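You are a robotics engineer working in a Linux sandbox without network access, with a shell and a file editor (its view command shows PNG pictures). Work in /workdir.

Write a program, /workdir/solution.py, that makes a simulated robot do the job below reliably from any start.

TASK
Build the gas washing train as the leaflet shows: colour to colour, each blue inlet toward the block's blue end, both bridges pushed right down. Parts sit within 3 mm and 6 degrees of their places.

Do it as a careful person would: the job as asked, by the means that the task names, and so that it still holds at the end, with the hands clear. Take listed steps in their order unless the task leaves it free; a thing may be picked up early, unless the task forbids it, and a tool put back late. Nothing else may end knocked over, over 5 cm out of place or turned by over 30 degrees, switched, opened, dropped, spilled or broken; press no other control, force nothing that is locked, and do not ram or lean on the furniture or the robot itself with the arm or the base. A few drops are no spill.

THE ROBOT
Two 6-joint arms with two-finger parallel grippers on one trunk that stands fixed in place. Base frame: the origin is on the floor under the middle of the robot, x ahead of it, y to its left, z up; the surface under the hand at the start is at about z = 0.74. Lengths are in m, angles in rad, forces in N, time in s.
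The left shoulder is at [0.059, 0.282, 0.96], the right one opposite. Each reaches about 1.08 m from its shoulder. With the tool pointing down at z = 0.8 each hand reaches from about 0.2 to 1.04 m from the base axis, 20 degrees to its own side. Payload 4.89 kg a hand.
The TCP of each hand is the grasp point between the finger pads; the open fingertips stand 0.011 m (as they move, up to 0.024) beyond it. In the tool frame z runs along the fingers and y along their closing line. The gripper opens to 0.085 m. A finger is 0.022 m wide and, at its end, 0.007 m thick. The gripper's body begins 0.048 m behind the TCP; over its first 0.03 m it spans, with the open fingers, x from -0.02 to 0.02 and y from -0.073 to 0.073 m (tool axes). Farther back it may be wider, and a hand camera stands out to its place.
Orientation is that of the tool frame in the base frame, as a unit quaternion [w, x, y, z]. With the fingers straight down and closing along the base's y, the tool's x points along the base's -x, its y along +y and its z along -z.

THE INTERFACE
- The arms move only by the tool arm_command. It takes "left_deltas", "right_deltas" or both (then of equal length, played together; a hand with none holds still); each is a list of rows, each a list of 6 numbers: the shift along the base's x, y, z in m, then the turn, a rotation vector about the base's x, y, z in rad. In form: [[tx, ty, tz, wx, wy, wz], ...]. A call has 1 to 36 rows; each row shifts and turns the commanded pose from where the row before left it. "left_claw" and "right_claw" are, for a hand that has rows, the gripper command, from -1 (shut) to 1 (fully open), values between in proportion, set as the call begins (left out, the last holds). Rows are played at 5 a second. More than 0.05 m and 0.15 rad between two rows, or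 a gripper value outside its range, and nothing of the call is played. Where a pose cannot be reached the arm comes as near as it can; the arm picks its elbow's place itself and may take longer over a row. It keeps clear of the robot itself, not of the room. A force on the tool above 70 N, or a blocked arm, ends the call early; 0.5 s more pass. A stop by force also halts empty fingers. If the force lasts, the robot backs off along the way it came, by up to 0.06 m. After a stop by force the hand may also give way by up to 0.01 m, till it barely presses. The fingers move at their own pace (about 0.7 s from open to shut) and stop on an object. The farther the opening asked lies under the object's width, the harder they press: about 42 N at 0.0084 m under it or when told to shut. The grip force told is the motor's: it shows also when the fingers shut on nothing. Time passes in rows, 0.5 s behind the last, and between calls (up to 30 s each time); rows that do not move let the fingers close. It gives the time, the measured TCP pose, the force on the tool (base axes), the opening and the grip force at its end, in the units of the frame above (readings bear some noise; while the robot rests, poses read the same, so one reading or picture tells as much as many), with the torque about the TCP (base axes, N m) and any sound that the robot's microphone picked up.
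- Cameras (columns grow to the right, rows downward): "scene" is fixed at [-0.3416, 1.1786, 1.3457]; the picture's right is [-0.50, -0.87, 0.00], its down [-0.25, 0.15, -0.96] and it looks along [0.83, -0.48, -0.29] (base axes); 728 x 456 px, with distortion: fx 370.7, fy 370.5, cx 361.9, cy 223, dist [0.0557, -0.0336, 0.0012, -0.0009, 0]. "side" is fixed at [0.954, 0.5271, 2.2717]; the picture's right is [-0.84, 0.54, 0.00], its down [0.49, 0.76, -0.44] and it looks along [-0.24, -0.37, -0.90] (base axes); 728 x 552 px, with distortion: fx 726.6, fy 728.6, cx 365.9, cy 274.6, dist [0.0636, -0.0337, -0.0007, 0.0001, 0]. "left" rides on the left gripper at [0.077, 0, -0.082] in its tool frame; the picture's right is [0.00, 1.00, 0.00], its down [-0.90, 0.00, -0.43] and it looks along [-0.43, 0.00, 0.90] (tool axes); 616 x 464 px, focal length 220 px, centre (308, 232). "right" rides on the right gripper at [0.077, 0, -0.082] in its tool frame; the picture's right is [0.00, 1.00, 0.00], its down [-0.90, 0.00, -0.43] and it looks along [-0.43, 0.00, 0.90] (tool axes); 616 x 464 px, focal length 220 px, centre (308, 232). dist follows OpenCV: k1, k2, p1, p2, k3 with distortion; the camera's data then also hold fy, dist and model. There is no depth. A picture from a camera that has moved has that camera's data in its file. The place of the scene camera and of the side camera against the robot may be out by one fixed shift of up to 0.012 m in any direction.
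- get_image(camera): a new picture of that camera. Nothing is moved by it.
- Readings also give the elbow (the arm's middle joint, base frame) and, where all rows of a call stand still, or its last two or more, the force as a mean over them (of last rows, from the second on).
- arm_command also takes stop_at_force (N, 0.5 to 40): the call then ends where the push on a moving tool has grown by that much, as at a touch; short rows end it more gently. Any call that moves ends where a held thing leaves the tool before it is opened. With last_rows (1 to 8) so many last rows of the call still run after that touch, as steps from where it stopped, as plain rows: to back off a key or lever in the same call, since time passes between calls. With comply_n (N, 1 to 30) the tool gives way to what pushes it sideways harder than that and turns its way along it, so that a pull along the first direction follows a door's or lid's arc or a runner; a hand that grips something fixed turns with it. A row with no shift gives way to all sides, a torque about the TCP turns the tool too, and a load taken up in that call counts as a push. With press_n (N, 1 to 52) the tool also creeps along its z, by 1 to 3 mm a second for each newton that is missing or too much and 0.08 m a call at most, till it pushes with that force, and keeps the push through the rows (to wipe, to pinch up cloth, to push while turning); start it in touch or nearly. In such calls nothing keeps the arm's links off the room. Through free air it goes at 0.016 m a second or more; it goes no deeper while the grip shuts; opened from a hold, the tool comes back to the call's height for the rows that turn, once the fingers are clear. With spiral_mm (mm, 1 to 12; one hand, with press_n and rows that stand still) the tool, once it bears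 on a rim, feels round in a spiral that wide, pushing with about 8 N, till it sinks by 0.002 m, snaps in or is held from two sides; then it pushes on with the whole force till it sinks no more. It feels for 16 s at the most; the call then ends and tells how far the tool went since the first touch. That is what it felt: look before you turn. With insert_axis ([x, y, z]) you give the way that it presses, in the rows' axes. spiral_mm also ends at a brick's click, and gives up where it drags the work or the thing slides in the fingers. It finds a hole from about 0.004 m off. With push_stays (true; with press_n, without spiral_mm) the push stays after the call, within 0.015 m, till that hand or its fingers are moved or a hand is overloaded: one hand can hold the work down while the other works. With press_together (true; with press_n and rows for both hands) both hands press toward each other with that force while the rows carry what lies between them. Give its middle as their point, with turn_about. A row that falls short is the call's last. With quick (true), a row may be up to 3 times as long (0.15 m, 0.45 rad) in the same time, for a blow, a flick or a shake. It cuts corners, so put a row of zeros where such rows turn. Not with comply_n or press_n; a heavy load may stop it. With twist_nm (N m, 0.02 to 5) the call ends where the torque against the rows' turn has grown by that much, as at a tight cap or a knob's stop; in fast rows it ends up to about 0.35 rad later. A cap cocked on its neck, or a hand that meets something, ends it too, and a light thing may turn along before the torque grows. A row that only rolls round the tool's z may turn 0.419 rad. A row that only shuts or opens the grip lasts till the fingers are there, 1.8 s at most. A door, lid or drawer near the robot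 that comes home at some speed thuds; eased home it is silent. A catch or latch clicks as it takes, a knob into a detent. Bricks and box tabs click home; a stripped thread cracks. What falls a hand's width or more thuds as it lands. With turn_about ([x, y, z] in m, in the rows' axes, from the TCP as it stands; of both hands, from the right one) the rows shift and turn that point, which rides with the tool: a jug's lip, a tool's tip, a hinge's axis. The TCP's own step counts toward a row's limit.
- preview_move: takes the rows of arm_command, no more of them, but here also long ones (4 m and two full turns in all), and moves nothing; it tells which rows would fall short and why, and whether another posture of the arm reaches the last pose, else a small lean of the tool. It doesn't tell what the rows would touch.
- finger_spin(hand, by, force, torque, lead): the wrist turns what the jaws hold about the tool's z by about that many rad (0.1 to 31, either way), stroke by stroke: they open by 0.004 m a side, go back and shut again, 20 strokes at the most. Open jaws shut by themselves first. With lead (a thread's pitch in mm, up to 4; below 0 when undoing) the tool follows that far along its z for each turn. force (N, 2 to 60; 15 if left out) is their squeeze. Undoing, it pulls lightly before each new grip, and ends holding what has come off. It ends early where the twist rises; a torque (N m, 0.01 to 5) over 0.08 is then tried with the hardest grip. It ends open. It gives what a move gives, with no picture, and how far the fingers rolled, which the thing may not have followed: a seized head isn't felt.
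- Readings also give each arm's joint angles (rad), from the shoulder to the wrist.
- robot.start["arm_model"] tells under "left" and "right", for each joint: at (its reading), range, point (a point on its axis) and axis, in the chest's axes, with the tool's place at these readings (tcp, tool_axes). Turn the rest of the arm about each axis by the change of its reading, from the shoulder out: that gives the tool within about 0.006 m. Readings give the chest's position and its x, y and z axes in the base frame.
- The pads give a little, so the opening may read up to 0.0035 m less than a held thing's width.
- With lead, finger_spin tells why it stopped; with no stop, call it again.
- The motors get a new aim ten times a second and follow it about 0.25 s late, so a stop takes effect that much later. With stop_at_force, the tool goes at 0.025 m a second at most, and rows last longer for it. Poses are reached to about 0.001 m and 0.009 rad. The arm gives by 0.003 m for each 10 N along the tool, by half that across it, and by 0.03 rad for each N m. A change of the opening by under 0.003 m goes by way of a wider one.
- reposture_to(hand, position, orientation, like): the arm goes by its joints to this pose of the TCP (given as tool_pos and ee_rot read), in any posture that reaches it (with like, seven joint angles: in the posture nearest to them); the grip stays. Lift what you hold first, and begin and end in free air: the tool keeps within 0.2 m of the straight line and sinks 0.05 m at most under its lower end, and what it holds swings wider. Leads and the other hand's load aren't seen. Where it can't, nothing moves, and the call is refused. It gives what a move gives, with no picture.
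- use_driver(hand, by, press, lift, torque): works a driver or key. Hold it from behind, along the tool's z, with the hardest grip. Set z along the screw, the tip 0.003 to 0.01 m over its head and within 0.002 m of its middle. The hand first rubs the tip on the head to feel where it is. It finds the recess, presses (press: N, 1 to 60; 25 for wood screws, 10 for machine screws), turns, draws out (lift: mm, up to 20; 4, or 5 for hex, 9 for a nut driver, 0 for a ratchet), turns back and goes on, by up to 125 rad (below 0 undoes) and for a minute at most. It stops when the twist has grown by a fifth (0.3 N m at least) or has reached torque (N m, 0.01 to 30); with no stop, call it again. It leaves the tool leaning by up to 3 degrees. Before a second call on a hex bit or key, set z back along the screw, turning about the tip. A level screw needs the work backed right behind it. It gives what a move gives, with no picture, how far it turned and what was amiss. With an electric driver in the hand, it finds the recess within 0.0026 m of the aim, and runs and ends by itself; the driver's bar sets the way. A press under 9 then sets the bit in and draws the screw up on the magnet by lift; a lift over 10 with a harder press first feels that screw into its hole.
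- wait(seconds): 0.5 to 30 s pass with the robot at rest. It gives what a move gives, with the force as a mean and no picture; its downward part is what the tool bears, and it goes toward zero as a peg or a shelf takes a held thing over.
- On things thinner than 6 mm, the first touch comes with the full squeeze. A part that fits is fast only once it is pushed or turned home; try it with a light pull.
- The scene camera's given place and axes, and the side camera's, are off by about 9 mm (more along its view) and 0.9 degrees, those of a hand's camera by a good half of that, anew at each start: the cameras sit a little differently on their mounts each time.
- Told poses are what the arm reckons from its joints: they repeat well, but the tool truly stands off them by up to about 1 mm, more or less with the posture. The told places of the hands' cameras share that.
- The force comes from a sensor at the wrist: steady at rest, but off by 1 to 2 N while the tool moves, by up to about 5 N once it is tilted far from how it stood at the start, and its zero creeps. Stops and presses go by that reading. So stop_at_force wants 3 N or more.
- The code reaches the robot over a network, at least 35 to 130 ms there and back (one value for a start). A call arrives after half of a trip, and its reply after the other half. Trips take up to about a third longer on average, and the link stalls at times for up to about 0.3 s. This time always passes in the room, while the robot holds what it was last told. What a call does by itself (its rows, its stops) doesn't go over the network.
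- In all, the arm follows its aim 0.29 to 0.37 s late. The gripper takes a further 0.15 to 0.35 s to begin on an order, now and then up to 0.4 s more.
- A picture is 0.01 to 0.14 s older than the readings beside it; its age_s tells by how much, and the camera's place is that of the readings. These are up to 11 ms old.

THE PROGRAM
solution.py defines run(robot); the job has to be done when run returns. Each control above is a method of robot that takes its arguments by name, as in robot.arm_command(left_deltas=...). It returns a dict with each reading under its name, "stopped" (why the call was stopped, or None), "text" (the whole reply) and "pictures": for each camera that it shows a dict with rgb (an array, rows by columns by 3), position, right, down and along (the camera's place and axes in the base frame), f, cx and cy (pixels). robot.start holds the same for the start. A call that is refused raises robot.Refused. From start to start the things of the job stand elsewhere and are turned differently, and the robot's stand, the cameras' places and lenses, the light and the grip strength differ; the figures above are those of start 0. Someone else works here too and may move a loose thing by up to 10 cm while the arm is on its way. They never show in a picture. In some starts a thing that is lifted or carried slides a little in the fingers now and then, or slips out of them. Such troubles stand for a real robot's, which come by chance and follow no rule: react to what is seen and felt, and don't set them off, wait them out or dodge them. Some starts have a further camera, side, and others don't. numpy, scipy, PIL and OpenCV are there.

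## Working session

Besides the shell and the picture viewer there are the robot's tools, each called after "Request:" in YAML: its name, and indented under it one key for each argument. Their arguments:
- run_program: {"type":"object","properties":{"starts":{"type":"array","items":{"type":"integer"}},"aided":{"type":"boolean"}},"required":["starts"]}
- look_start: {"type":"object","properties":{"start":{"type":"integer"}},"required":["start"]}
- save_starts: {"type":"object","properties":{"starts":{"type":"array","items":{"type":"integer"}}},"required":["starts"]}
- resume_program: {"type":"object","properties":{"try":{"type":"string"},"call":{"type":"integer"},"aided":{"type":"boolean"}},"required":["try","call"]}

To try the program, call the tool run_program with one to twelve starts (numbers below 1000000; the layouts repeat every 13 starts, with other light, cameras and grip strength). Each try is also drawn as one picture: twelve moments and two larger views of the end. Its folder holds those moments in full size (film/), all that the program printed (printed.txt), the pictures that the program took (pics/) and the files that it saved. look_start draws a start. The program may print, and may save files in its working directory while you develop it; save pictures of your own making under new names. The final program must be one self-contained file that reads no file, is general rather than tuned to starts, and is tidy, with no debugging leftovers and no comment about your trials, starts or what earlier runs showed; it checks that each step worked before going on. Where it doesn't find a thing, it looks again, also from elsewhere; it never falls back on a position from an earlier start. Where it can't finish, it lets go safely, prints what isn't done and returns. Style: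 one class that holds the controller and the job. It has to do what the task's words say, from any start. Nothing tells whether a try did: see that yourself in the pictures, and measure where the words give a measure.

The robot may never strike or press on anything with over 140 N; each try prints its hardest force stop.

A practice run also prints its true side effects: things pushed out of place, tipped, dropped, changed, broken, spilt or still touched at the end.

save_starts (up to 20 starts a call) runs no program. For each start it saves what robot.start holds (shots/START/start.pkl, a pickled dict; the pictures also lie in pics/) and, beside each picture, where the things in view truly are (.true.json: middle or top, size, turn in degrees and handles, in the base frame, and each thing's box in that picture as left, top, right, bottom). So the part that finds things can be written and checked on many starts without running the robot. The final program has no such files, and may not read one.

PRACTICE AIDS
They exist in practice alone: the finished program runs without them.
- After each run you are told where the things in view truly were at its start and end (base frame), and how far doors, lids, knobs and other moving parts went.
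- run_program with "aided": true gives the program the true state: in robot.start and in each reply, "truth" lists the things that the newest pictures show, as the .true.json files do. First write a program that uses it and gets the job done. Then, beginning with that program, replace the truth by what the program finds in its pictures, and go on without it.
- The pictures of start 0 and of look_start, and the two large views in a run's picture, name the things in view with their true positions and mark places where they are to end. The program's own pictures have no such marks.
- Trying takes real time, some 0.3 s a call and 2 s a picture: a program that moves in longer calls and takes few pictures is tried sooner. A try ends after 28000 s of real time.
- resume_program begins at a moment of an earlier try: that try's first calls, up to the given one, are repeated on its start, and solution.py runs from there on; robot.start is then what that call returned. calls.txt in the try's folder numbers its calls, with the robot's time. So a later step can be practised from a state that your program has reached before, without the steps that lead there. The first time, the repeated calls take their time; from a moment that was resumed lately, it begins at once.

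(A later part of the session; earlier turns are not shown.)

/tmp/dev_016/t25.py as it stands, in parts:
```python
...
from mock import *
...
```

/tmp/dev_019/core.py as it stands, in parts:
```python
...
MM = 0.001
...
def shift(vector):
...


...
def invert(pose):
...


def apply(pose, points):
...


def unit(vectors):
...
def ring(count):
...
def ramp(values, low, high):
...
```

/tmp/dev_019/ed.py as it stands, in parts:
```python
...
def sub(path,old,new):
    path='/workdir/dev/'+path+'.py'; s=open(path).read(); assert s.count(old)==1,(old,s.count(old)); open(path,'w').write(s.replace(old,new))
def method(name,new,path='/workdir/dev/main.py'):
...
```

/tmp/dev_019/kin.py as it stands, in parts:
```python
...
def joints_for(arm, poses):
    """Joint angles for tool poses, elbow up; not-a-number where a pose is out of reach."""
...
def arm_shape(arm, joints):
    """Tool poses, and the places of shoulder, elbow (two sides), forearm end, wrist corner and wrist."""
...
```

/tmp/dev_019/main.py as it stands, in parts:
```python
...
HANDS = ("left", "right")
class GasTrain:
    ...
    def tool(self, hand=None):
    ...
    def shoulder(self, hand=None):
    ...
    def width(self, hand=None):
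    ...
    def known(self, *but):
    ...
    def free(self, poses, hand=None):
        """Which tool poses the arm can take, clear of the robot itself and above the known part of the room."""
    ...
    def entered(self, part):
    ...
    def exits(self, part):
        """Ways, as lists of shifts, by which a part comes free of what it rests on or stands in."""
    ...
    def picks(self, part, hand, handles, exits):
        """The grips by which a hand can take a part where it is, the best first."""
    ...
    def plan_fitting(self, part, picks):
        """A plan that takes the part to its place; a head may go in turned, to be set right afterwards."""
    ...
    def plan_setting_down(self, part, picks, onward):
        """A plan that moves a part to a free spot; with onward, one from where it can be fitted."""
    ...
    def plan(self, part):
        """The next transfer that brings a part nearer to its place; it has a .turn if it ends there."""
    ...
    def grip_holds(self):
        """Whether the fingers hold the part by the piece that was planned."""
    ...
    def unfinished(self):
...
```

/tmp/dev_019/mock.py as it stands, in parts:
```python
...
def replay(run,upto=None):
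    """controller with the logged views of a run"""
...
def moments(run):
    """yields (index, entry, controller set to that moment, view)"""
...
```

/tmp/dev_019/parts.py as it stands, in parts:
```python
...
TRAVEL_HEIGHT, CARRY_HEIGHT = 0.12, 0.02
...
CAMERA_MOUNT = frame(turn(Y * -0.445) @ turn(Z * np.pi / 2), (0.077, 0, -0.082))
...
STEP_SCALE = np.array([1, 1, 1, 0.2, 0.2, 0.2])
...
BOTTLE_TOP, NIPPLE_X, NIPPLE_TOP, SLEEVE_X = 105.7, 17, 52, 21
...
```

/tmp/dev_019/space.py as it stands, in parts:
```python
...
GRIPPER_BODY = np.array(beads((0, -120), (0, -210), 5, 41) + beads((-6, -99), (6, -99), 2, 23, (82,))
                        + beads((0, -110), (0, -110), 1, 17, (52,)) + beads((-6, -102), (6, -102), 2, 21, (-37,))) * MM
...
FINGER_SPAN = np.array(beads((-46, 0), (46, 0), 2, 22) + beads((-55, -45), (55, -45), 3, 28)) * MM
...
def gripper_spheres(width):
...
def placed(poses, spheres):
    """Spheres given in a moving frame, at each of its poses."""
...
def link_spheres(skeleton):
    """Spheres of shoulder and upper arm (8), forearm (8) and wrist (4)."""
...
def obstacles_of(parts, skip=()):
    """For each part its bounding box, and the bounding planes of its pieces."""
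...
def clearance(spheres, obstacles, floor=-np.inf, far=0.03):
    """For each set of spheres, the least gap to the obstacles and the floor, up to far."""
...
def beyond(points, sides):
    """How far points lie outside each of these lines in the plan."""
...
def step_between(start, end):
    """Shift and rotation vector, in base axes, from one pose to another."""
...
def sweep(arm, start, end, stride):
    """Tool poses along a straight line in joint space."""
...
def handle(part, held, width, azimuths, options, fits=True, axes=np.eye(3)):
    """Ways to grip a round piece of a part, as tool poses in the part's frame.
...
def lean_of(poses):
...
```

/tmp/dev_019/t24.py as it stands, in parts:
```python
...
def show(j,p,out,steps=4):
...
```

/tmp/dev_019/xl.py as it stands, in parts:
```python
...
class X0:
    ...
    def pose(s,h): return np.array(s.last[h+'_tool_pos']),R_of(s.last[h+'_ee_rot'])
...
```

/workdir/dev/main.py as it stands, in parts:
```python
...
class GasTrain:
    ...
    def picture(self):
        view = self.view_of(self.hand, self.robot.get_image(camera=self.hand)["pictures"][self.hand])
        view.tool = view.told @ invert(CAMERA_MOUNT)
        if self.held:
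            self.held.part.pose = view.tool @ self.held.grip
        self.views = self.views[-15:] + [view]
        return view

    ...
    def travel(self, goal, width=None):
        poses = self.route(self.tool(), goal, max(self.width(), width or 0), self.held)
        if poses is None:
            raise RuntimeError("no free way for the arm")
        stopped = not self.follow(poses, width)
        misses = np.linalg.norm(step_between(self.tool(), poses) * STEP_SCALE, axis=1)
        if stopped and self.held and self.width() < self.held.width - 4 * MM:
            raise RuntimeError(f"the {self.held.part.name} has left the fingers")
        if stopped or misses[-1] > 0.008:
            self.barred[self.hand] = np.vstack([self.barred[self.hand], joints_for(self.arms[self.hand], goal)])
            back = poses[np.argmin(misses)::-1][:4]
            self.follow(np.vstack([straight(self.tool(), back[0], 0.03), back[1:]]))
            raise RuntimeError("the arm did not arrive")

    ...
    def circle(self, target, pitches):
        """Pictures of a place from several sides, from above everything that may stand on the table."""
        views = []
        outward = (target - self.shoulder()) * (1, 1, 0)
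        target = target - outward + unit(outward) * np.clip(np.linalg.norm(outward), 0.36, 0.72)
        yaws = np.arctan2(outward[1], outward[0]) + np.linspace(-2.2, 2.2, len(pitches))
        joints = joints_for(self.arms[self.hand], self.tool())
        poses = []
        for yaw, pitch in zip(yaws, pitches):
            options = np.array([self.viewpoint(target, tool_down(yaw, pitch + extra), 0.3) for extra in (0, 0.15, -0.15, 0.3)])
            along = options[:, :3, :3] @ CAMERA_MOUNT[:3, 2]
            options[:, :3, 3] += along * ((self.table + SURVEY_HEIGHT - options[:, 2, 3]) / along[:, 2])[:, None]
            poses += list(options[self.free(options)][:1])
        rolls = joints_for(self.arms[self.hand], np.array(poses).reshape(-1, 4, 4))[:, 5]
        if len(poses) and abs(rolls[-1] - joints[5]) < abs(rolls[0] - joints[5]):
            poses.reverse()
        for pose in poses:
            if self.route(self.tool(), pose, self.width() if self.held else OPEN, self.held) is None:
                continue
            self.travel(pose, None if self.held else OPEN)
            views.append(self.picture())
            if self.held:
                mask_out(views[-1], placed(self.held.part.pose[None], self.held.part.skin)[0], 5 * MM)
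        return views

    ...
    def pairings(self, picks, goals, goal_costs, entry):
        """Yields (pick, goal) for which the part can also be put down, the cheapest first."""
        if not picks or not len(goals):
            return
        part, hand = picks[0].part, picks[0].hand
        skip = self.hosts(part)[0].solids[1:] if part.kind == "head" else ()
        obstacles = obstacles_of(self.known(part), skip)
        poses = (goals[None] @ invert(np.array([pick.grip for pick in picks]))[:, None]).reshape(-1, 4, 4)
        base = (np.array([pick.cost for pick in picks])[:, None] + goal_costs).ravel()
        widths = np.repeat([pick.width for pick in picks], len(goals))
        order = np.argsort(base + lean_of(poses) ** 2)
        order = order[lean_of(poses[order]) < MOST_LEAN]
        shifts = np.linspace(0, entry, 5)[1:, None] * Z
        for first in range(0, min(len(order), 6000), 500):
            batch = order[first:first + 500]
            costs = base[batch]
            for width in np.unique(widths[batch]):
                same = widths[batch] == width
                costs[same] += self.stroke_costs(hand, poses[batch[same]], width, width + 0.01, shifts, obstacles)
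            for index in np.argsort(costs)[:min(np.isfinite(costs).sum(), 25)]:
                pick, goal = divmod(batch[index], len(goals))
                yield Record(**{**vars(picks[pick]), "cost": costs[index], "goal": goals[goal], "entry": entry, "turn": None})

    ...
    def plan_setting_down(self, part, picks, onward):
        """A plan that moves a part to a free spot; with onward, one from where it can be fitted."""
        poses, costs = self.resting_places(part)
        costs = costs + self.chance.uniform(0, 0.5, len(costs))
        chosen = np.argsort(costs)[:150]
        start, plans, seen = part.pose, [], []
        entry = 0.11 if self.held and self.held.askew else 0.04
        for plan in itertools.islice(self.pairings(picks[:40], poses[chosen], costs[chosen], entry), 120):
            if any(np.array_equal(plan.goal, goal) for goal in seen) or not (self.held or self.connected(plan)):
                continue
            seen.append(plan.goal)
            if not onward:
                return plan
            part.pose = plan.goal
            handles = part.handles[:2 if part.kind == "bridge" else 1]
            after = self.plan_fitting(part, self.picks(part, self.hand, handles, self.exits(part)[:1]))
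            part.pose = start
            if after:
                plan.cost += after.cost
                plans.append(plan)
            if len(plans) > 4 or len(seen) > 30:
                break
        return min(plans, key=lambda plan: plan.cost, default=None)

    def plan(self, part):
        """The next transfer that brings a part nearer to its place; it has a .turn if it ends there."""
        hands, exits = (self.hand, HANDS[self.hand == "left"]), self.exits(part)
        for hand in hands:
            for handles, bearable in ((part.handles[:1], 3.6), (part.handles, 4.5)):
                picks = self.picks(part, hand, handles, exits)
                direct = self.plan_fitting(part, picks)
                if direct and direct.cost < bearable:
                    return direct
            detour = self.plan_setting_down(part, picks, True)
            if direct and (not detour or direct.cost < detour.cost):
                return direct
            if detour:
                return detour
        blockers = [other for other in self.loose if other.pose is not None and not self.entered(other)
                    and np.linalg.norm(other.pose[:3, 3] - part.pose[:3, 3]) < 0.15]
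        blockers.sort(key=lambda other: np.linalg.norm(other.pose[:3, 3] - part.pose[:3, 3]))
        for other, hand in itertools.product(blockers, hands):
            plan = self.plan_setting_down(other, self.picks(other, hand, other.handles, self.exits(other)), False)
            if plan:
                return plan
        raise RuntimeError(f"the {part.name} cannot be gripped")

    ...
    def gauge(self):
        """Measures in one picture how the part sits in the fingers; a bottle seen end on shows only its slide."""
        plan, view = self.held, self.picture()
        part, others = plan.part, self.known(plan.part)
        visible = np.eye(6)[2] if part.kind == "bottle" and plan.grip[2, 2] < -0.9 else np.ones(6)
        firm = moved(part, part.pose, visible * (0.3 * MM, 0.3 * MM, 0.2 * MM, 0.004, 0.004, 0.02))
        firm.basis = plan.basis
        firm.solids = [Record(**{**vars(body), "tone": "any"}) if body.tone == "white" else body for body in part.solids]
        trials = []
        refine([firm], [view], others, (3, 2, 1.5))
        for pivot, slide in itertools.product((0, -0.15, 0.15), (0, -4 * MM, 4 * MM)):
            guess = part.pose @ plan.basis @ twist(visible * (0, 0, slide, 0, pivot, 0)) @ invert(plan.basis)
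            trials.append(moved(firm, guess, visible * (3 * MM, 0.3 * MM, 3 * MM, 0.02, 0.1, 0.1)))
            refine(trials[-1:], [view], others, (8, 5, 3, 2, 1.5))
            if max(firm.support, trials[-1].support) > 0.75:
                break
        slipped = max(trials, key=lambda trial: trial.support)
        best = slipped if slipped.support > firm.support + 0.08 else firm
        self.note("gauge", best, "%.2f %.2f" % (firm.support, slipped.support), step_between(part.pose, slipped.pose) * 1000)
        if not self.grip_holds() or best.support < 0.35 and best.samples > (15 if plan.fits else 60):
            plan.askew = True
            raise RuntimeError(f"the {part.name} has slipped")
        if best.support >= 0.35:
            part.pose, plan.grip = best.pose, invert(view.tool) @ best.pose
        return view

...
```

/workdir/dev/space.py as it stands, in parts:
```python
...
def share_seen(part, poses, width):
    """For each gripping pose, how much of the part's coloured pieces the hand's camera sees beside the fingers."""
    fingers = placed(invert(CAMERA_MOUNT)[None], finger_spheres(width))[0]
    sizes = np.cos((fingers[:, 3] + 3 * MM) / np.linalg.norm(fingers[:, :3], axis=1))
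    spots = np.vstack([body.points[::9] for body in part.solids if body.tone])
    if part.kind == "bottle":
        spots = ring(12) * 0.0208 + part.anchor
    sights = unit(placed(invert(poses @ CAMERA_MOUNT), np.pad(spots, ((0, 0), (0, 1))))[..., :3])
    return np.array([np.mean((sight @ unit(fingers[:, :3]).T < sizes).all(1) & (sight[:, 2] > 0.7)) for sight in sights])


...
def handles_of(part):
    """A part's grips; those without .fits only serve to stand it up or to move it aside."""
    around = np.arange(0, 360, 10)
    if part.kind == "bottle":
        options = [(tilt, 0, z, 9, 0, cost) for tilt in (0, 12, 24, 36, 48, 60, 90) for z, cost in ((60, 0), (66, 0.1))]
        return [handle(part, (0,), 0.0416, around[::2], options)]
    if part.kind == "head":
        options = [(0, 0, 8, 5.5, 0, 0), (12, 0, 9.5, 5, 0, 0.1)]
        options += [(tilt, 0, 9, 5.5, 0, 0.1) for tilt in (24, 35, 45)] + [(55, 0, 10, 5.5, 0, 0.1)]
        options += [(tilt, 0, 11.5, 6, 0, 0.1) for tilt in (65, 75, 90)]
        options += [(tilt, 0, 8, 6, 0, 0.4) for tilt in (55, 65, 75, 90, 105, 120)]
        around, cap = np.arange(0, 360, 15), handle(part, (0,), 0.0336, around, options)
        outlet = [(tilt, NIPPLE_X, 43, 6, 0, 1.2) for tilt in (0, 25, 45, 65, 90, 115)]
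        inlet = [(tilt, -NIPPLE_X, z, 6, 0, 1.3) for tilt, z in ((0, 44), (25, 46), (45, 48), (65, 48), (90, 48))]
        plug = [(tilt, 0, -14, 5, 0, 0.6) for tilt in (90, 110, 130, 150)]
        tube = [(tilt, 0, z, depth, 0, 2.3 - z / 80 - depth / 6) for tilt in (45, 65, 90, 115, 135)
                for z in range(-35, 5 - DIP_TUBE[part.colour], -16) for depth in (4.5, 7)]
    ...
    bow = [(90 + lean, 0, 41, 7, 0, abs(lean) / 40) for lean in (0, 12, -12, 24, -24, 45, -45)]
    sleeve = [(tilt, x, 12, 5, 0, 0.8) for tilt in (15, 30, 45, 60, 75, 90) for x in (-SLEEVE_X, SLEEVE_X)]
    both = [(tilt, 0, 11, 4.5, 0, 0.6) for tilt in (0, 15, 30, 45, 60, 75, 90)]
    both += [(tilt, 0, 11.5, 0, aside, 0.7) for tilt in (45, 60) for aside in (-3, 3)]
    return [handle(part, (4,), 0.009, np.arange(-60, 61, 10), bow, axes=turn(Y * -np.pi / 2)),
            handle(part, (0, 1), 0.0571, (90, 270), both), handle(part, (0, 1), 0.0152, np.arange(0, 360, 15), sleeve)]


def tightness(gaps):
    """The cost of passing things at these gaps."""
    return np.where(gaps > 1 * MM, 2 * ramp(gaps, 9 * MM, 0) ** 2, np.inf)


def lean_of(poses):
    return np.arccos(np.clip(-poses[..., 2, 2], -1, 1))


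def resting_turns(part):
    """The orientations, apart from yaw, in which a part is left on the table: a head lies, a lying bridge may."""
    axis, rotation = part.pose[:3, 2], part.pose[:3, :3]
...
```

View /workdir/v/a.png

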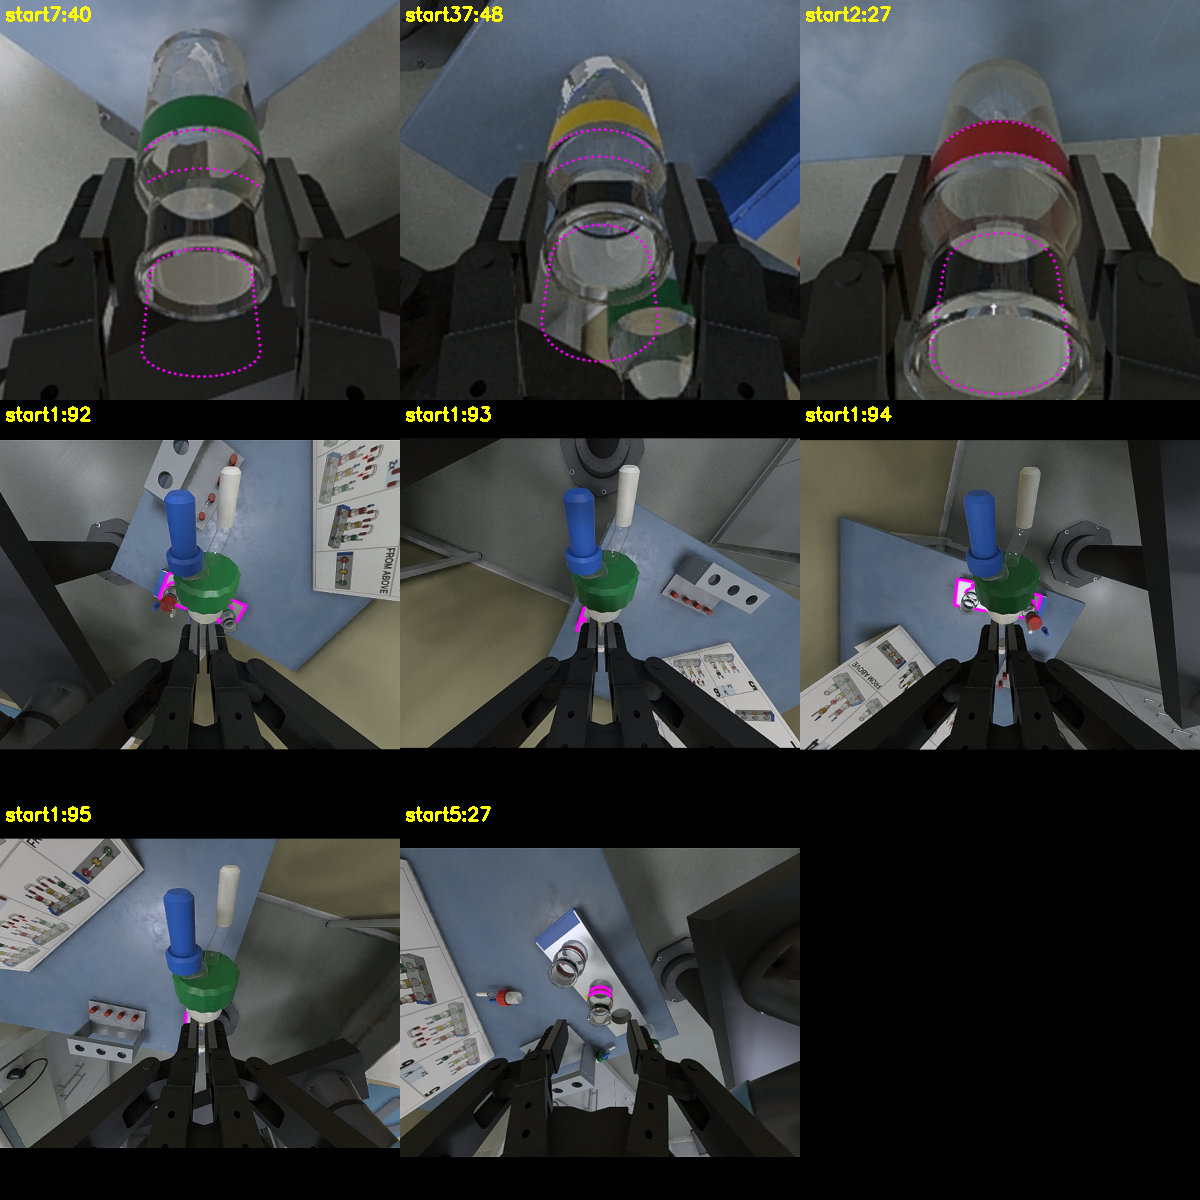

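```bash
cd /workdir && awk '/DROP green bottle/,/PLAN <red head/' runs/019_start4/notes.txt | grep -v "standing\|bundled\|   block\|found <\(red\|yellow\|bridge\|green head\)" | cut -c1-175; python3 dev/t25.py 400 120 3 019_start4:50=5,51=5,61=5,62=5,63=5,64=5
```

```text
[94 p40 t275] DROP green bottle 0.6091 [623.1 -86.3 883.9]
[96 p40 t278]   move 1 None [0.623, -0.0865, 0.9575] F [-0.2, 0.1, 0.2] w 0  
[96 p40 t278] SETBACK test drop
[97 p40 t279]   move 1 None [0.623, -0.0866, 0.9575] F [-0.3, -0.1, 0.3] w 0  
[115 p48 t319] found <green bottle [634.6 -39.  760.8] yaw 72.7 tilt 89.6 sup 0.88/645>
[119 p50 t351] measure <green bottle [634.6 -39.2 759.9] yaw 74.5 tilt 89.2 sup 0.89/192>
[119 p50 t351] PLAN <green bottle [634.6 -39.2 759.9] yaw 74.5 tilt 89.2 sup 0.00/0> right -1.833 2.031 lean 0.5156 1.047
[121 p51 t355] hover <green bottle [634.2 -39.1 760. ] yaw 74.6 tilt 89.1 sup 0.77/108> [-0.4  0.2  0.1 -0.1 -0.3  0.1]
[123 p51 t362]   move 1 None [0.6977, -0.061, 0.772] F [-0.5, -0.4, 1.0] w 0.04  
[124 p51 t364]   move 11 12 [0.6975, -0.0613, 0.8067] F [-0.3, -0.1, 0.5] w 0 stopped in row 9 (right hand): the held thing left the tool 
[125 p51 t365]   move 1 None [0.6975, -0.0612, 0.8069] F [-1.3, -0.4, 0.8] w 0  
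[125 p51 t365] SETBACK the green bottle did not come free
[143 p59 t404] found <green bottle [636.1 -37.8 760.8] yaw 71.0 tilt 90.2 sup 0.89/649>
[147 p61 t437] measure <green bottle [636.2 -38.  760.4] yaw 73.4 tilt 89.7 sup 0.83/189>
[147 p61 t437] PLAN <green bottle [636.2 -38.  760.4] yaw 73.4 tilt 89.7 sup 0.00/0> right -1.833 2.061 lean 0.5247 1.047
[149 p62 t445] hover <green bottle [636.1 -38.1 760.6] yaw 73.4 tilt 89.7 sup 0.95/43> [-0.1 -0.1  0.2 -0.  -0.1 -0.1]
[151 p62 t452]   move 1 None [0.7007, -0.0585, 0.7725] F [-1.0, -0.6, 1.0] w 0.0408  
[153 p63 t454] gauge <green bottle [633.  -37.6 817.3] yaw 45.8 tilt 97.8 sup 0.35/26> 0.00 0.35 [ -3.8   0.4   8.8  43.2 134.6  12.4]
[154 p63 t456]   move 1 None [0.7005, -0.0587, 0.82] F [-1.1, -0.7, -0.1] w 0.0408  
[155 p63 t461] SETBACK the green bottle has slipped
[173 p71 t499] found <green bottle [636.6 -37.7 761. ] yaw 72.5 tilt 90.3 sup 0.89/651>
[177 p73 t531] measure <green bottle [637.  -37.5 761.4] yaw 72.4 tilt 90.4 sup 0.83/196>
[177 p73 t531] PLAN <green bottle [637.  -37.5 761.4] yaw 72.4 tilt 90.4 sup 0.00/0> right 2.356 2.601 lean 0.5559 1.047
[179 p74 t536] hover <green bottle [636.6 -37.3 761.5] yaw 72.4 tilt 90.4 sup 0.83/107> [-0.4  0.2  0.1 -0.1 -0.3  0.1]
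[181 p74 t543]   move 1 None [0.7015, -0.055, 0.7731] F [-0.8, -0.2, 0.6] w 0.0415  
[183 p75 t546] gauge <green bottle [636.1 -35.9 802.2] yaw 72.6 tilt 90.4 sup 0.75/109> 0.61 0.75 [-1.   0.4  2.5 -1.1 -2.1  4.8]
[183 p75 t546] DELIVER 2.356 [ 695.2 -197.2  749. ] lean 1.044
[186 p76 t555] gauge <green bottle [ 695.4 -197.3  782.3] yaw 89.1 tilt 0.3 sup 0.82/108> 0.82 0.80 [ 0.5  0.1  0.1 -0.4 -7.3 -2.9]
[186 p76 t555]    error [-0.4  0.1 -0.3 -2.7  3.6 -2.6]
[188 p76 t560]   move 32 5 [0.6889, -0.2047, 0.8379] F [0.9, -1.5, 1.4] w 0.0415 stopped in row 12 F 
[189 p76 t570]   move 1 None [0.6872, -0.2035, 0.8152] F [1.1, -1.2, 2.1] w 0.0413 stopped in row 1 (right hand): it sank and bears again, or is held from two sides ['the righ
[190 p77 t570] gauge <green bottle [ 693.7 -199.3  748. ] yaw 89.3 tilt 2.3 sup 0.77/108> 0.40 0.77 [ -1.4  -1.7   0.1 -28.8  25.1  -2.1]
[190 p77 t570]    left 21.28 -1.42 -0.9817
[194 p78 t580] measure <green bottle [ 694.4 -196.5  749. ] yaw 89.0 tilt 0.0 sup 0.70/43>
[198 p80 t590] measure <red head [672.7 212.3 756.8] yaw 18.1 tilt 90.0 sup 0.95/241>
[198 p80 t590] PLAN <red head [672.7 212.3 756.8] yaw 18.1 tilt 90.0 sup 0.00/0> right None 4.807 lean 0.07328 0.07328
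```

View /workdir/v/a.png

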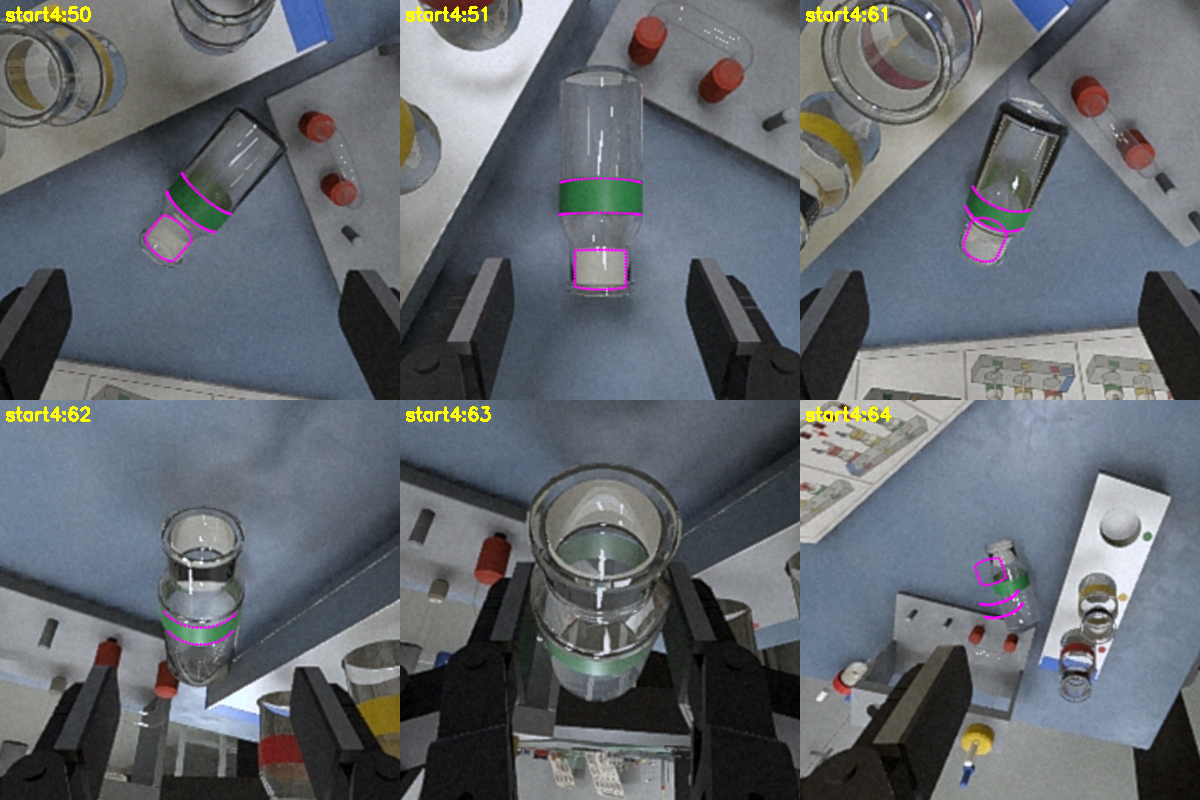

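```bash
cd /workdir && cat dev/ed.py && cat > /tmp/e1.py <<'EOF'
import sys; sys.path.insert(0,'/workdir/dev'); from ed import *
method('route','''    def plain_ways(self, start, goal, load, hand):
        """Stops for going straight, or up, across and down; the lowest way first."""
        def raised(pose, height, inward):
            toward = unit((self.shoulder(hand) - pose[:3, 3]) * (1, 1, 0))
            return shift(Z * max(height - pose[2, 3], 0) + toward * inward) @ pose

        yield np.array([start, goal])
        low = min(start[2, 3], goal[2, 3])
        ways = itertools.product((0.025, 0.05, 0.075, 0.1, 0.125, 0.16, 0.21, 0.28, 0.36), (0, 0.05, 0.12, -0.08))
        for rise, inward in sorted(ways, key=lambda way: way[0] + abs(way[1]) * (2 if load else 0.5)):
            yield np.array([start, raised(start, low + rise, inward), raised(goal, low + rise, inward), goal])

    def careful_ways(self, start, goal, load):
        """Stops that take a load round things and change its height at one spot, ordered by the harm of a fall."""
        def level(pose, height, aside=0 * Z):
            return shift(Z * (height - pose[2, 3]) + aside) @ pose

        spots = np.vstack([0 * Z] + [ring(14) * radius for radius in (0.08, 0.12, 0.18)])
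        ways = np.array([[start, level(start, first), level(goal, first, spot), level(goal, last, spot), level(goal, last), goal]
                         for first in start[2, 3] + np.array([0.005, 0.03, 0.06, 0.1, 0.14])
                         for last in {goal[2, 3] + 0.01, goal[2, 3] + 0.04, max(first, goal[2, 3] + 0.04)} for spot in spots])
        obstacles = obstacles_of(self.known(load.part))
        for stop in (2, 3):
            ways = ways[self.free(ways[:, stop])]
            ways = ways[self.gaps(ways[:, stop], obstacles, load.width, load=load) > 0.012]
        skins = placed(ways.reshape(-1, 4, 4) @ load.grip, load.part.skin[::5])
        lows = np.c_[skins[..., :2].mean(1), skins[..., 2].min(1) - self.table].reshape(-1, 6, 3)
        lows = np.linspace(lows[:, :-1], lows[:, 1:], 7, axis=2)
        below = np.pad(lows * (1, 1, 0) + Z * (self.table + 8 * MM), ((0, 0),) * 3 + ((0, 1),))
        crowded = ramp(clearance(below.reshape(-1, 1, 4), obstacles, far=0.06), 0.06, 0.02).reshape(-1, 5, 7)
        exposed = ramp(beyond(lows, self.sides).max(3, initial=-1), -0.13, -0.03)
        harms = (lows[..., 2] + 0.03) * (1 + 3 * crowded + 3 * exposed)
        lengths = np.maximum(np.linalg.norm(np.diff(ways[..., :3, 3], axis=1), axis=2),
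                             0.3 * np.abs(np.diff(joints_for(self.arms[self.hand], ways), axis=1)).max(2))
        return ways[np.argsort(np.sum(harms.mean(2) * lengths, axis=1))[:120]]

    def route(self, start, goal, width, load=None, hand=None, preferred=()):
        """Tool poses along the first way from one pose to another that clears everything, or None."""
        hand = hand or self.hand
        arm = self.arms[hand]
        obstacles = obstacles_of(self.known(load.part if load else None))
        carried = np.vstack([FINGER_SPAN, GRIPPER_BODY, *(placed(load.grip[None], load.part.skin[::5]) if load else [])])
        headroom, stride = (CARRY_HEIGHT, 0.025) if load else (TRAVEL_HEIGHT, 0.036)
        for stops in itertools.chain(preferred, self.plain_ways(start, goal, load, hand)):
            joints = joints_for(arm, stops)
            if not np.isfinite(joints).all():
                continue
            legs = [sweep(arm, a, b, 0.012) for a, b in zip(joints, joints[1:])]
            poses = np.vstack(legs)
            run = np.r_[0, np.cumsum(np.linalg.norm(step_between(poses[:-1], poses[1:]) * STEP_SCALE, axis=1))]
            bottoms = placed(poses, carried) @ (0, 0, 1, -1) - self.table
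            aside = np.min([np.hypot(*(poses - end)[:, :2, 3].T) for end in (start, goal)], axis=0)
            if np.any(bottoms.min(1) < np.minimum(aside - 0.04, headroom)) or not self.free(poses, hand)[run > 0.03].all():
                continue
            gaps = self.gaps(poses, obstacles, width, hand, load)
            if len(legs) > 1:
                run = np.clip(run, run[len(legs[0]) * 2 // 3], run[-len(legs[-1]) * 2 // 3]) + 0.3 * run
            wanted = np.minimum(gaps[0] + 0.08 * (run - run[0]), gaps[-1] + 0.08 * (run[-1] - run))
            if np.all(gaps >= np.minimum(wanted - 2 * MM, 0.02)):
                legs = [sweep(arm, a, b, stride) for a, b in zip(joints, joints[1:]) if np.abs(a - b).max() > 1e-6]
                return np.vstack([start[None]] + legs)
        return None
''')
method('gaps','''    def gaps(self, poses, obstacles, width, hand=None, load=None):
        """The least gap between the arm, with its gripper and load, and the obstacles or the table at each pose."""
        arm = self.arms[hand or self.hand]
        links = link_spheres(arm_shape(arm, joints_for(arm, poses))[1])
        carried = [placed(poses @ load.grip, load.part.skin)] if load else []
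        return clearance(np.hstack([placed(poses, gripper_spheres(width)), links[:, 8:]] + carried), obstacles, self.table)
''')
sub('main','''        poses = self.route(self.tool(), goal, max(self.width(), width or 0), self.held)
''','''        preferred = self.careful_ways(self.tool(), goal, self.held) if self.held else ()
        poses = self.route(self.tool(), goal, max(self.width(), width or 0), self.held, preferred=preferred)
''')
sub('main','''        base = (np.array([pick.cost for pick in picks])[:, None] + goal_costs).ravel()
''','''        starts = joints_for(self.arms[hand], part.pose @ invert(np.array([pick.grip for pick in picks])))
        swings = np.abs(joints_for(self.arms[hand], poses).reshape(len(picks), -1, 6) - starts[:, None]).max(2)
        base = (np.array([pick.cost for pick in picks])[:, None] + goal_costs + 0.05 * np.nan_to_num(swings, nan=99)).ravel()
''')
# the held part must not hide what is looked at
sub('main','''            poses += list(options[self.free(options)][:1])
''','''            if self.held:
                options = np.vstack([options @ shift(Y * aside) for aside in (0.17, -0.17)])
            poses += list(options[self.free(options)][:1])
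''')
sub('main','''        chosen = np.argsort(costs)[:150]
''','''        chosen = np.argsort(costs)[:150]
        poses[:, 2, 3] += 3 * MM * bool(self.held)
''')
sub('main','''        if not self.grip_holds() or best.support < 0.35 and best.samples > (15 if plan.fits else 60):
            plan.askew = True
            raise RuntimeError(f"the {part.name} has slipped")
        if best.support >= 0.35:
''','''        in_sight = firm.samples > (15 if plan.fits else 60)
        if not self.grip_holds() or in_sight and best.support < 0.35:
            plan.askew = True
            raise RuntimeError(f"the {part.name} has slipped")
        if best.support >= 0.35 and firm.samples > 15:
''')
sub('space','''    spots = np.vstack([body.points[::9] for body in part.solids if body.tone])
    if part.kind == "bottle":
        spots = ring(12) * 0.0208 + part.anchor
    sights = unit(placed(invert(poses @ CAMERA_MOUNT), np.pad(spots, ((0, 0), (0, 1))))[..., :3])
    return np.array([np.mean((sight @ unit(fingers[:, :3]).T < sizes).all(1) & (sight[:, 2] > 0.7)) for sight in sights])
''','''    spots, weights = np.vstack([body.points[::9] for body in part.solids if body.tone]), 1
    if part.kind == "bottle":
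        spots = ring(24) * 0.0208 + part.anchor
        weights = 3.5 * (np.sum(unit((poses @ CAMERA_MOUNT)[:, None, :3, 3] - spots) * ring(24), axis=2) > 0.25)
    sights = unit(placed(invert(poses @ CAMERA_MOUNT), np.pad(spots, ((0, 0), (0, 1))))[..., :3])
    clear = [(sight @ unit(fingers[:, :3]).T < sizes).all(1) & (sight[:, 2] > 0.7) for sight in sights]
    return np.mean(np.reshape(clear, (-1, len(spots))) * weights, axis=1)
''')
EOF
python3 /tmp/e1.py && cat > dev/t35.py <<'EOF'
# carry heights: plain against careful ways, at the logged DELIVER moments
import sys; sys.path.insert(0,'dev')
from mock import *
import re
for run in sys.argv[1:]:
    at={int(m) for m in re.findall(r' p(\d+) t\d+\] DELIVER',open(f'runs/{run}/notes.txt').read())}; out=[]
    for i,e,j in moments(run):
        if i not in at or not j.held: continue
        j.note=lambda *a:None; j.table_points=[p.pose[:3,3] for p in j.known()]
        h=j.held; p=h.part; p.pose=j.tool()@h.grip
        pl=h.due and j.plan_fitting(p,[h]) or h.onward and j.plan_setting_down(p,[h],True) or j.plan_setting_down(p,[h],False)
        if not pl: out.append('!!'+p.name); continue
        g=shift(Z*pl.entry)@pl.goal@invert(pl.grip); r=[]
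        for careful in (0,1):
            t=time.process_time(); P=j.route(j.tool(),g,j.width(),pl,preferred=j.careful_ways(j.tool(),g,pl) if careful else ())
            b=placed(P@pl.grip,p.skin)[...,2].min(1)-j.table; r.append('%d:%.0f/%.0f'%(len(P),b.mean()*1000,b.max()*1000))
        out.append('%s%s %s>%s %.0fs'%(p.name[0]+p.kind[:2],'~'*(pl.turn is None),*r,time.process_time()-t))
    print(run[4:],' | '.join(out),flush=True)
EOF
(python3 dev/t35.py 018_start35 018_start28 018_start29 018_start33 > /tmp/a.txt 2>&1 &  python3 dev/t35.py 018_start38 018_start47 018_start50 018_start44 > /tmp/b.txt 2>&1; wait); cat /tmp/a.txt /tmp/b.txt
```

```text
import re
def sub(path,old,new):
    path='/workdir/dev/'+path+'.py'; s=open(path).read(); assert s.count(old)==1,(old,s.count(old)); open(path,'w').write(s.replace(old,new))
def method(name,new,path='/workdir/dev/main.py'):
    s=open(path).read(); m=re.search(r'^    def %s\(.*?(?=^    def |^    # |^\n\ndef )'%name,s,flags=re.M|re.S); assert m,name
    open(path,'w').write(s[:m.start()]+(new.strip('\n')+'\n\n' if new else '')+s[m.end():])
start35 rbo 26:62/69>29:35/52 0s | ybo 22:104/144>19:37/53 1s | gbo 12:39/46>16:38/53 0s | rhe~ 31:141/182>31:141/182 4s | rhe 44:151/229>44:151/229 1s | yhe 15:132/137>18:126/139 0s | ghe 19:138/142>21:128/139 0s | bbr 33:181/208>38:102/183 1s | bbr 46:157/203>53:92/185 0s | bbr 3:159/173>10:174/183 0s | bbr 38:193/230>42:125/185 0s
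start28 rbo 16:58/70>20:38/53 0s | ybo 25:110/146>28:49/54 1s | gbo 26:113/154>25:36/54 0s | rhe 48:171/234>42:115/164 1s | yhe 19:133/137>22:125/140 0s | ghe 48:218/323>48:130/183 2s | bbr 31:181/210>38:95/186 0s | bbr 24:147/176>34:104/185 1s
start29 rbo 16:58/72>18:38/53 0s | ybo 35:171/230>35:171/230 11s | gbo 13:58/64>16:47/52 0s | rhe 51:140/145>60:141/144 0s | yhe 45:169/235>48:118/170 2s | ghe~ 26:99/123>24:48/55 2s | ghe 49:177/231>49:177/231 5s | bbr 23:136/173>35:95/186 0s | bbr 25:152/180>38:112/191 0s
start33 rbo 15:57/72>19:37/55 0s | ybo 17:58/70>21:59/80 1s | gbo 16:58/72>17:39/54 0s | rhe 47:143/149>58:140/149 1s | yhe 52:150/229>58:100/159 1s | ghe 46:140/146>57:141/147 1s | bbr 21:139/174>35:105/192 1s | bbr 39:178/206>48:101/189 2s
start38 rbo 26:110/145>33:52/61 1s | ybo 16:58/71>16:45/52 1s | gbo 29:114/140>37:81/118 4s | rhe~ 61:163/196>61:163/196 15s | rhe 43:148/181>52:66/139 0s | yhe 62:153/169>71:56/148 1s | ghe 37:81/130>53:94/173 2s | bbr 34:184/213>40:89/188 0s | bbr 32:181/210>39:94/188 0s
start47 rbo 23:63/75>27:34/54 0s | ybo 14:55/70>14:43/52 0s | gbo 20:42/50>22:34/53 1s | rhe 36:72/129>46:83/142 0s | yhe 33:150/221>44:126/196 2s | ghe~ 37:143/179>37:143/179 2s | ghe 40:59/129>49:93/156 0s | bbr 33:181/207>40:92/186 0s | bbr 21:172/188>27:137/185 0s
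start50 rbo 26:67/80>34:36/63 1s | ybo 30:116/147>34:57/73 1s | gbo 24:120/155>27:57/65 0s | rhe~ 56:41/45>60:26/54 0s | rhe 46:168/229>49:113/159 2s | yhe 55:88/130>67:81/144 6s | ghe 41:200/323>44:105/183 0s | bbr 26:137/176>40:94/190 0s | bbr 23:173/188>30:138/187 0s
start44 rbo 16:58/70>20:37/55 0s | ybo 23:65/70>26:72/80 0s | gbo 13:54/69>13:43/52 0s | rhe 48:142/179>55:74/140 0s | yhe 68:168/229>73:111/159 1s | ghe~ 65:146/169>71:137/171 2s | ghe 41:151/228>49:83/143 1s | bbr 29:158/185>40:92/190 1s | bbr 30:162/192>40:156/192 3s
```

```bash
cd /workdir && cat > /tmp/e2.py <<'EOF'
import sys; sys.path.insert(0,'/workdir/dev'); from ed import *
method('careful_ways','''    def careful_ways(self, start, goal, load):
        """Stops that take a load round things and change its height at one spot, ordered by the harm of a fall."""
        def level(pose, height, aside=0 * Z):
            return shift(Z * (height - pose[2, 3]) + aside) @ pose

        def gaps_at(points):
            spheres = np.pad(points.reshape(-1, 1, 3), ((0, 0), (0, 0), (0, 1)))
            return clearance(spheres, obstacles, far=0.06).reshape(points.shape[:-1])

        obstacles, back = obstacles_of(self.known(load.part)), (start - goal)[:3, 3] * (1, 1, 0)
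        spots = np.vstack([0 * Z, ring(14) * 0.08, ring(14) * 0.13, back / 2 + ring(14) * 0.16, back + ring(8) * 0.09])
        ways = np.array([[start, level(start, first), level(goal, first, spot), level(goal, last, spot), level(goal, last), goal]
                         for first in start[2, 3] + np.array([0.005, 0.03, 0.06, 0.1, 0.14]) for spot in spots
                         for last in {goal[2, 3] + 0.01, goal[2, 3] + 0.04, max(first, goal[2, 3] + 0.04)}])
        for stop in (2, 3):
            ways = ways[self.free(ways[:, stop])]
            ways = ways[self.gaps(ways[:, stop], obstacles, load.width, load=load) > 0.012]
        skins = placed(ways.reshape(-1, 4, 4) @ load.grip, load.part.skin[::5])
        lows = np.c_[skins[..., :2].mean(1), skins[..., 2].min(1)].reshape(-1, 6, 3)
        lows = np.linspace(lows[:, :-1], lows[:, 1:], 9, axis=2)
        crowded = ramp(gaps_at(lows * (1, 1, 0) + Z * (self.table + 8 * MM)), 0.06, 0.02)
        exposed = ramp(beyond(lows, self.sides).max(3, initial=-1), -0.13, -0.03)
        harms = (lows[..., 2] - self.table + 0.03) * (1 + 3 * crowded + 3 * exposed) + 10 * ramp(gaps_at(lows), 0.012, 0)
        lengths = np.maximum(np.linalg.norm(np.diff(ways[..., :3, 3], axis=1), axis=2),
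                             0.3 * np.abs(np.diff(joints_for(self.arms[self.hand], ways), axis=1)).max(2))
        return ways[np.argsort(np.sum(harms.mean(2) * lengths, axis=1))[:200]]
''')
EOF
python3 /tmp/e2.py; (python3 dev/t35.py 018_start35 018_start28 018_start29 018_start33 > /tmp/a.txt 2>&1 &  python3 dev/t35.py 018_start38 018_start47 018_start50 018_start44 > /tmp/b.txt 2>&1; wait); cat /tmp/a.txt /tmp/b.txt | sed -E 's/ [0-9]+:[0-9]+\/[0-9]+>/ /g'
```

```text
start35 rbo 31:35/53 0s | ybo 19:37/52 0s | gbo 16:38/53 1s | rhe~ 43:108/122 2s | rhe 44:151/229 1s | yhe 18:126/139 0s | ghe 22:128/139 0s | bbr 38:102/183 0s | bbr 54:94/186 0s | bbr 10:174/183 0s | bbr 42:85/185 0s
start28 rbo 18:39/52 1s | ybo 27:63/83 1s | gbo 25:36/54 0s | rhe 43:116/164 2s | yhe 23:126/140 0s | ghe 50:122/183 5s | bbr 38:95/187 1s | bbr 35:107/186 1s
start29 rbo 16:45/52 0s | ybo 33:55/66 0s | gbo 18:47/53 0s | rhe 60:141/144 1s | yhe 48:118/170 2s | ghe~ 24:49/55 1s | ghe 62:96/145 0s | bbr 36:97/187 1s | bbr 40:117/195 1s
start33 rbo 20:38/56 0s | ybo 20:58/79 1s | gbo 16:45/52 1s | rhe 56:140/144 1s | yhe 58:100/159 0s | ghe 56:141/146 1s | bbr 35:106/193 1s | bbr 48:102/191 1s
start38 rbo 27:43/56 0s | ybo 16:45/52 0s | gbo 32:60/65 1s | rhe~ 61:145/176 4s | rhe 51:96/142 0s | yhe 71:56/150 1s | ghe 53:94/173 1s | bbr 41:92/189 0s | bbr 39:94/189 0s
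start47 rbo 26:35/54 0s | ybo 14:43/52 0s | gbo 22:34/53 1s | rhe 44:80/140 1s | yhe 47:104/156 1s | ghe~ 37:143/179 2s | ghe 49:92/156 0s | bbr 40:92/187 2s | bbr 27:137/185 1s
start50 rbo 30:38/63 2s | ybo 36:93/137 1s | gbo 28:57/65 0s | rhe~ 60:26/54 0s | rhe 47:113/159 2s | yhe 67:82/145 0s | ghe 45:107/183 1s | bbr 40:93/191 1s | bbr 31:140/188 1s
start44 rbo 21:38/56 0s | ybo 26:72/80 1s | gbo 13:43/52 0s | rhe 55:75/141 0s | yhe 71:110/159 2s | ghe~ 71:137/171 1s | ghe 48:83/144 0s | bbr 40:92/191 0s | bbr 42:157/193 2s
```

```bash
cd /workdir && cat > /tmp/e3.py <<'EOF'
import sys; sys.path.insert(0,'/workdir/dev'); from ed import *
sub('main','''        spots = np.vstack([0 * Z, ring(14) * 0.08, ring(14) * 0.13, back / 2 + ring(14) * 0.16, back + ring(8) * 0.09])
''','''        spots = np.vstack([ring(14) * radius for radius in (0.08, 0.12, 0.18)]
                          + [0 * Z, back / 2 + ring(14) * 0.16, back + ring(8) * 0.09])
''')
sub('space','''    sleeve = [(tilt, x, 12, 5, 0, 0.8) for tilt in (15, 30, 45, 60, 75, 90) for x in (-SLEEVE_X, SLEEVE_X)]
''','''    sleeves = [[(tilt, x, 12, 5, 0, 0.8) for tilt in (15, 30, 45, 60, 75, 90)] for x in (-SLEEVE_X, SLEEVE_X)]
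''')
sub('space','''            handle(part, (0, 1), 0.0571, (90, 270), both), handle(part, (0, 1), 0.0152, np.arange(0, 360, 15), sleeve)]
''','''            handle(part, (0, 1), 0.0571, (90, 270), both),
            *(handle(part, (index,), 0.0152, np.arange(0, 360, 15), sleeve) for index, sleeve in enumerate(sleeves))]


def spare_handles(part):
    """Scantier grips from all sides, to fetch a part out of a tight corner."""
    pieces = {"bottle": [(0, 0.0416, 0, z) for z in (12, 38, 64)],
              "head": [(0, 0.0336, 0, 8), (2, 0.0077, NIPPLE_X, 44), (3, 0.0077, -NIPPLE_X, 46)],
              "bridge": [(0, 0.0152, -SLEEVE_X, 10), (1, 0.0152, SLEEVE_X, 10)]}
    reaches = ((6, 0, 2.5), (3, 0, 3), (4, -7, 3), (4, 7, 3))
    return [handle(part, (index,), width, np.arange(0, 360, 15),
                   [(tilt, x, z, *reach) for tilt in np.arange(7.5, 180, 15) for reach in reaches], False)
            for index, width, x, z in pieces[part.kind]]
''')
sub('main','''            plan = self.plan_setting_down(other, self.picks(other, hand, other.handles, self.exits(other)), False)
''','''            picks = self.picks(other, hand, other.handles + spare_handles(other), self.exits(other))
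            plan = self.plan_setting_down(other, picks, False)
''')
EOF
python3 /tmp/e3.py; cat > dev/t36.py <<'EOF'
# plans for the part that was left at the end of a run: t36.py RUN:partindex
import sys; sys.path.insert(0,'dev')
from t24 import *
for a in sys.argv[1:]:
    run,k=a.split(':'); j=replay(run); j.note=lambda *a:None; j.table_points=[p.pose[:3,3] for p in j.known()]
    p=j.unfinished()[0] if not k else [b for b in j.bridges if not j.entered(b)][0]
    print(run,fmt(p),'in rack',(invert(j.rack.pose)@p.pose)[:3,3]*1000,'exits',[(np.round(w.shifts[-1]*1000),round(w.cost,1)) for w in j.exits(p)])
    t=time.time(); H=spare_handles(p); print(' spare',[len(h.poses) for h in H],time.time()-t)
    for hand in HANDS:
        t=time.time(); P=j.picks(p,hand,p.handles+H,j.exits(p)); print(' ',hand,len(P),[round(q.cost,1) for q in P[:5]],time.time()-t)
    out=[]; show(j,p,out); print(' ',out,flush=True)
EOF
(python3 dev/t36.py 019_start4:b 019_start5:b > /tmp/a.txt 2>&1 &  python3 dev/t36.py 019_start7:b > /tmp/b.txt 2>&1; wait); cat /tmp/a.txt /tmp/b.txt
```

```text
019_start4 <bridge [652.2 -29.9 757.4] yaw 148.3 tilt 100.8 sup 0.00/0> in rack [ 74.7 -54.3  17.9] exits [(array([ 0.,  0., 44.]), np.float64(0.3)), (array([25.,  0., 21.]), np.float64(0.9)), (array([18., 18., 26.]), np.float64(0.9)), (array([ 18., -18.,  41.]), np.float64(0.9))]
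 spare [1610, 1610] 3.8460614681243896
  left 14 [np.float64(4.7), np.float64(4.7), np.float64(5.0), np.float64(5.1), np.float64(5.2)] 10.92121410369873
  right 17 [np.float64(4.7), np.float64(4.7), np.float64(5.0), np.float64(5.1), np.float64(5.2)] 17.89402437210083
  ['bbr~ r c7.0 l20/15 w15+16 30s', 'bbr r c4.8 l38/60 w57+16 13s']
019_start5 <bridge [ 503.  -377.9  759.7] yaw 125.6 tilt 82.5 sup 0.00/0> in rack [-29.  -42.2  19.9] exits [(array([-48., -35.,  68.]), np.float64(0.3)), (array([25.,  0., 21.]), np.float64(0.9)), (array([-48., -35.,  19.]), np.float64(0.9)), (array([60.,  0., 21.]), np.float64(0.9))]
 spare [1610, 1610] 1.8692870140075684
  left 0 [] 3.661515951156616
  right 0 [] 3.667128324508667
  ['!!the bridge cannot be gripped 9s']
019_start7 <bridge [ 602.8 -401.1  758.5] yaw 108.8 tilt 101.7 sup 0.00/0> in rack [-56.4   7.6  18.9] exits [(array([ 0.,  0., 19.]), np.float64(0.3)), (array([ 0., 25., 21.]), np.float64(0.9)), (array([-18.,  18.,  21.]), np.float64(0.9)), (array([-25.,   0.,  21.]), np.float64(0.9))]
 spare [1610, 1610] 2.650585889816284
  left 0 [] 5.319688320159912
  right 0 [] 9.348574876785278
  ['!!the bridge cannot be gripped 35s']
```

```bash
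cd /workdir && cat > dev/t37.py <<'EOF'
import sys; sys.path.insert(0,'dev')
from t24 import *
for run in sys.argv[1:]:
    j=replay(run); j.note=lambda *a:None; j.table_points=[p.pose[:3,3] for p in j.known()]
    p=[b for b in j.bridges if not j.entered(b)][0]; R=invert(j.rack.pose); O=obstacles_of(j.known(p))
    print(run,'sleeves in rack',apply(R@p.pose,[[-.021,0,.01],[.021,0,.01],[0,0,.041]]).ravel()*1000,'sides',-beyond(p.pose[:3,3],j.sides)*1000, 'block in rack',(R@j.block.pose)[:3,3]*1000)
    for h in p.handles+spare_handles(p):
        P=p.pose@h.poses; P=P[lean_of(P)<1.6]; g=clearance(placed(P,gripper_spheres(h.width+.008)),O,j.table); Q=P[g>.001]
        print('  w%.0f'%(h.width*1000),len(P),'best gap %.1f'%(g.max()*1000),'gripper ok',len(Q),'free',[int(j.free(Q,hand).sum()) if len(Q) else 0 for hand in HANDS],
              [(round(np.degrees(lean_of(q))),np.round((R@q)[:2,2],1).tolist()) for q in Q[:6]])
EOF
python3 dev/t37.py 019_start5 019_start7
```

```text
019_start5 sleeves in rack [ -6.2 -38.1  21.  -40.4 -62.5  21.5  -5.4 -75.3  25.2] sides [ 88.4 261.7 610. ] block in rack [ 118.  -207.     0.2]
  w9 100 best gap -3.0 gripper ok 0 free [0, 0] []
  w57 24 best gap -8.6 gripper ok 0 free [0, 0] []
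  w15 100 best gap -6.0 gripper ok 0 free [0, 0] []
  w15 100 best gap -8.6 gripper ok 0 free [0, 0] []
  w15 786 best gap -4.5 gripper ok 0 free [0, 0] []
  w15 786 best gap -0.3 gripper ok 0 free [0, 0] []
019_start7 sleeves in rack [-39.9  23.5  23.  -78.   10.5  10.8 -66.9  46.3  10.6] sides [ 61.  310.8 631.3] block in rack [ 112.5 -175.6    0.4]
  w9 76 best gap -6.8 gripper ok 0 free [0, 0] []
  w57 20 best gap -6.6 gripper ok 0 free [0, 0] []
  w15 86 best gap -8.4 gripper ok 0 free [0, 0] []
  w15 62 best gap -6.0 gripper ok 0 free [0, 0] []
  w15 988 best gap -7.6 gripper ok 0 free [0, 0] []
  w15 864 best gap -2.9 gripper ok 0 free [0, 0] []
```

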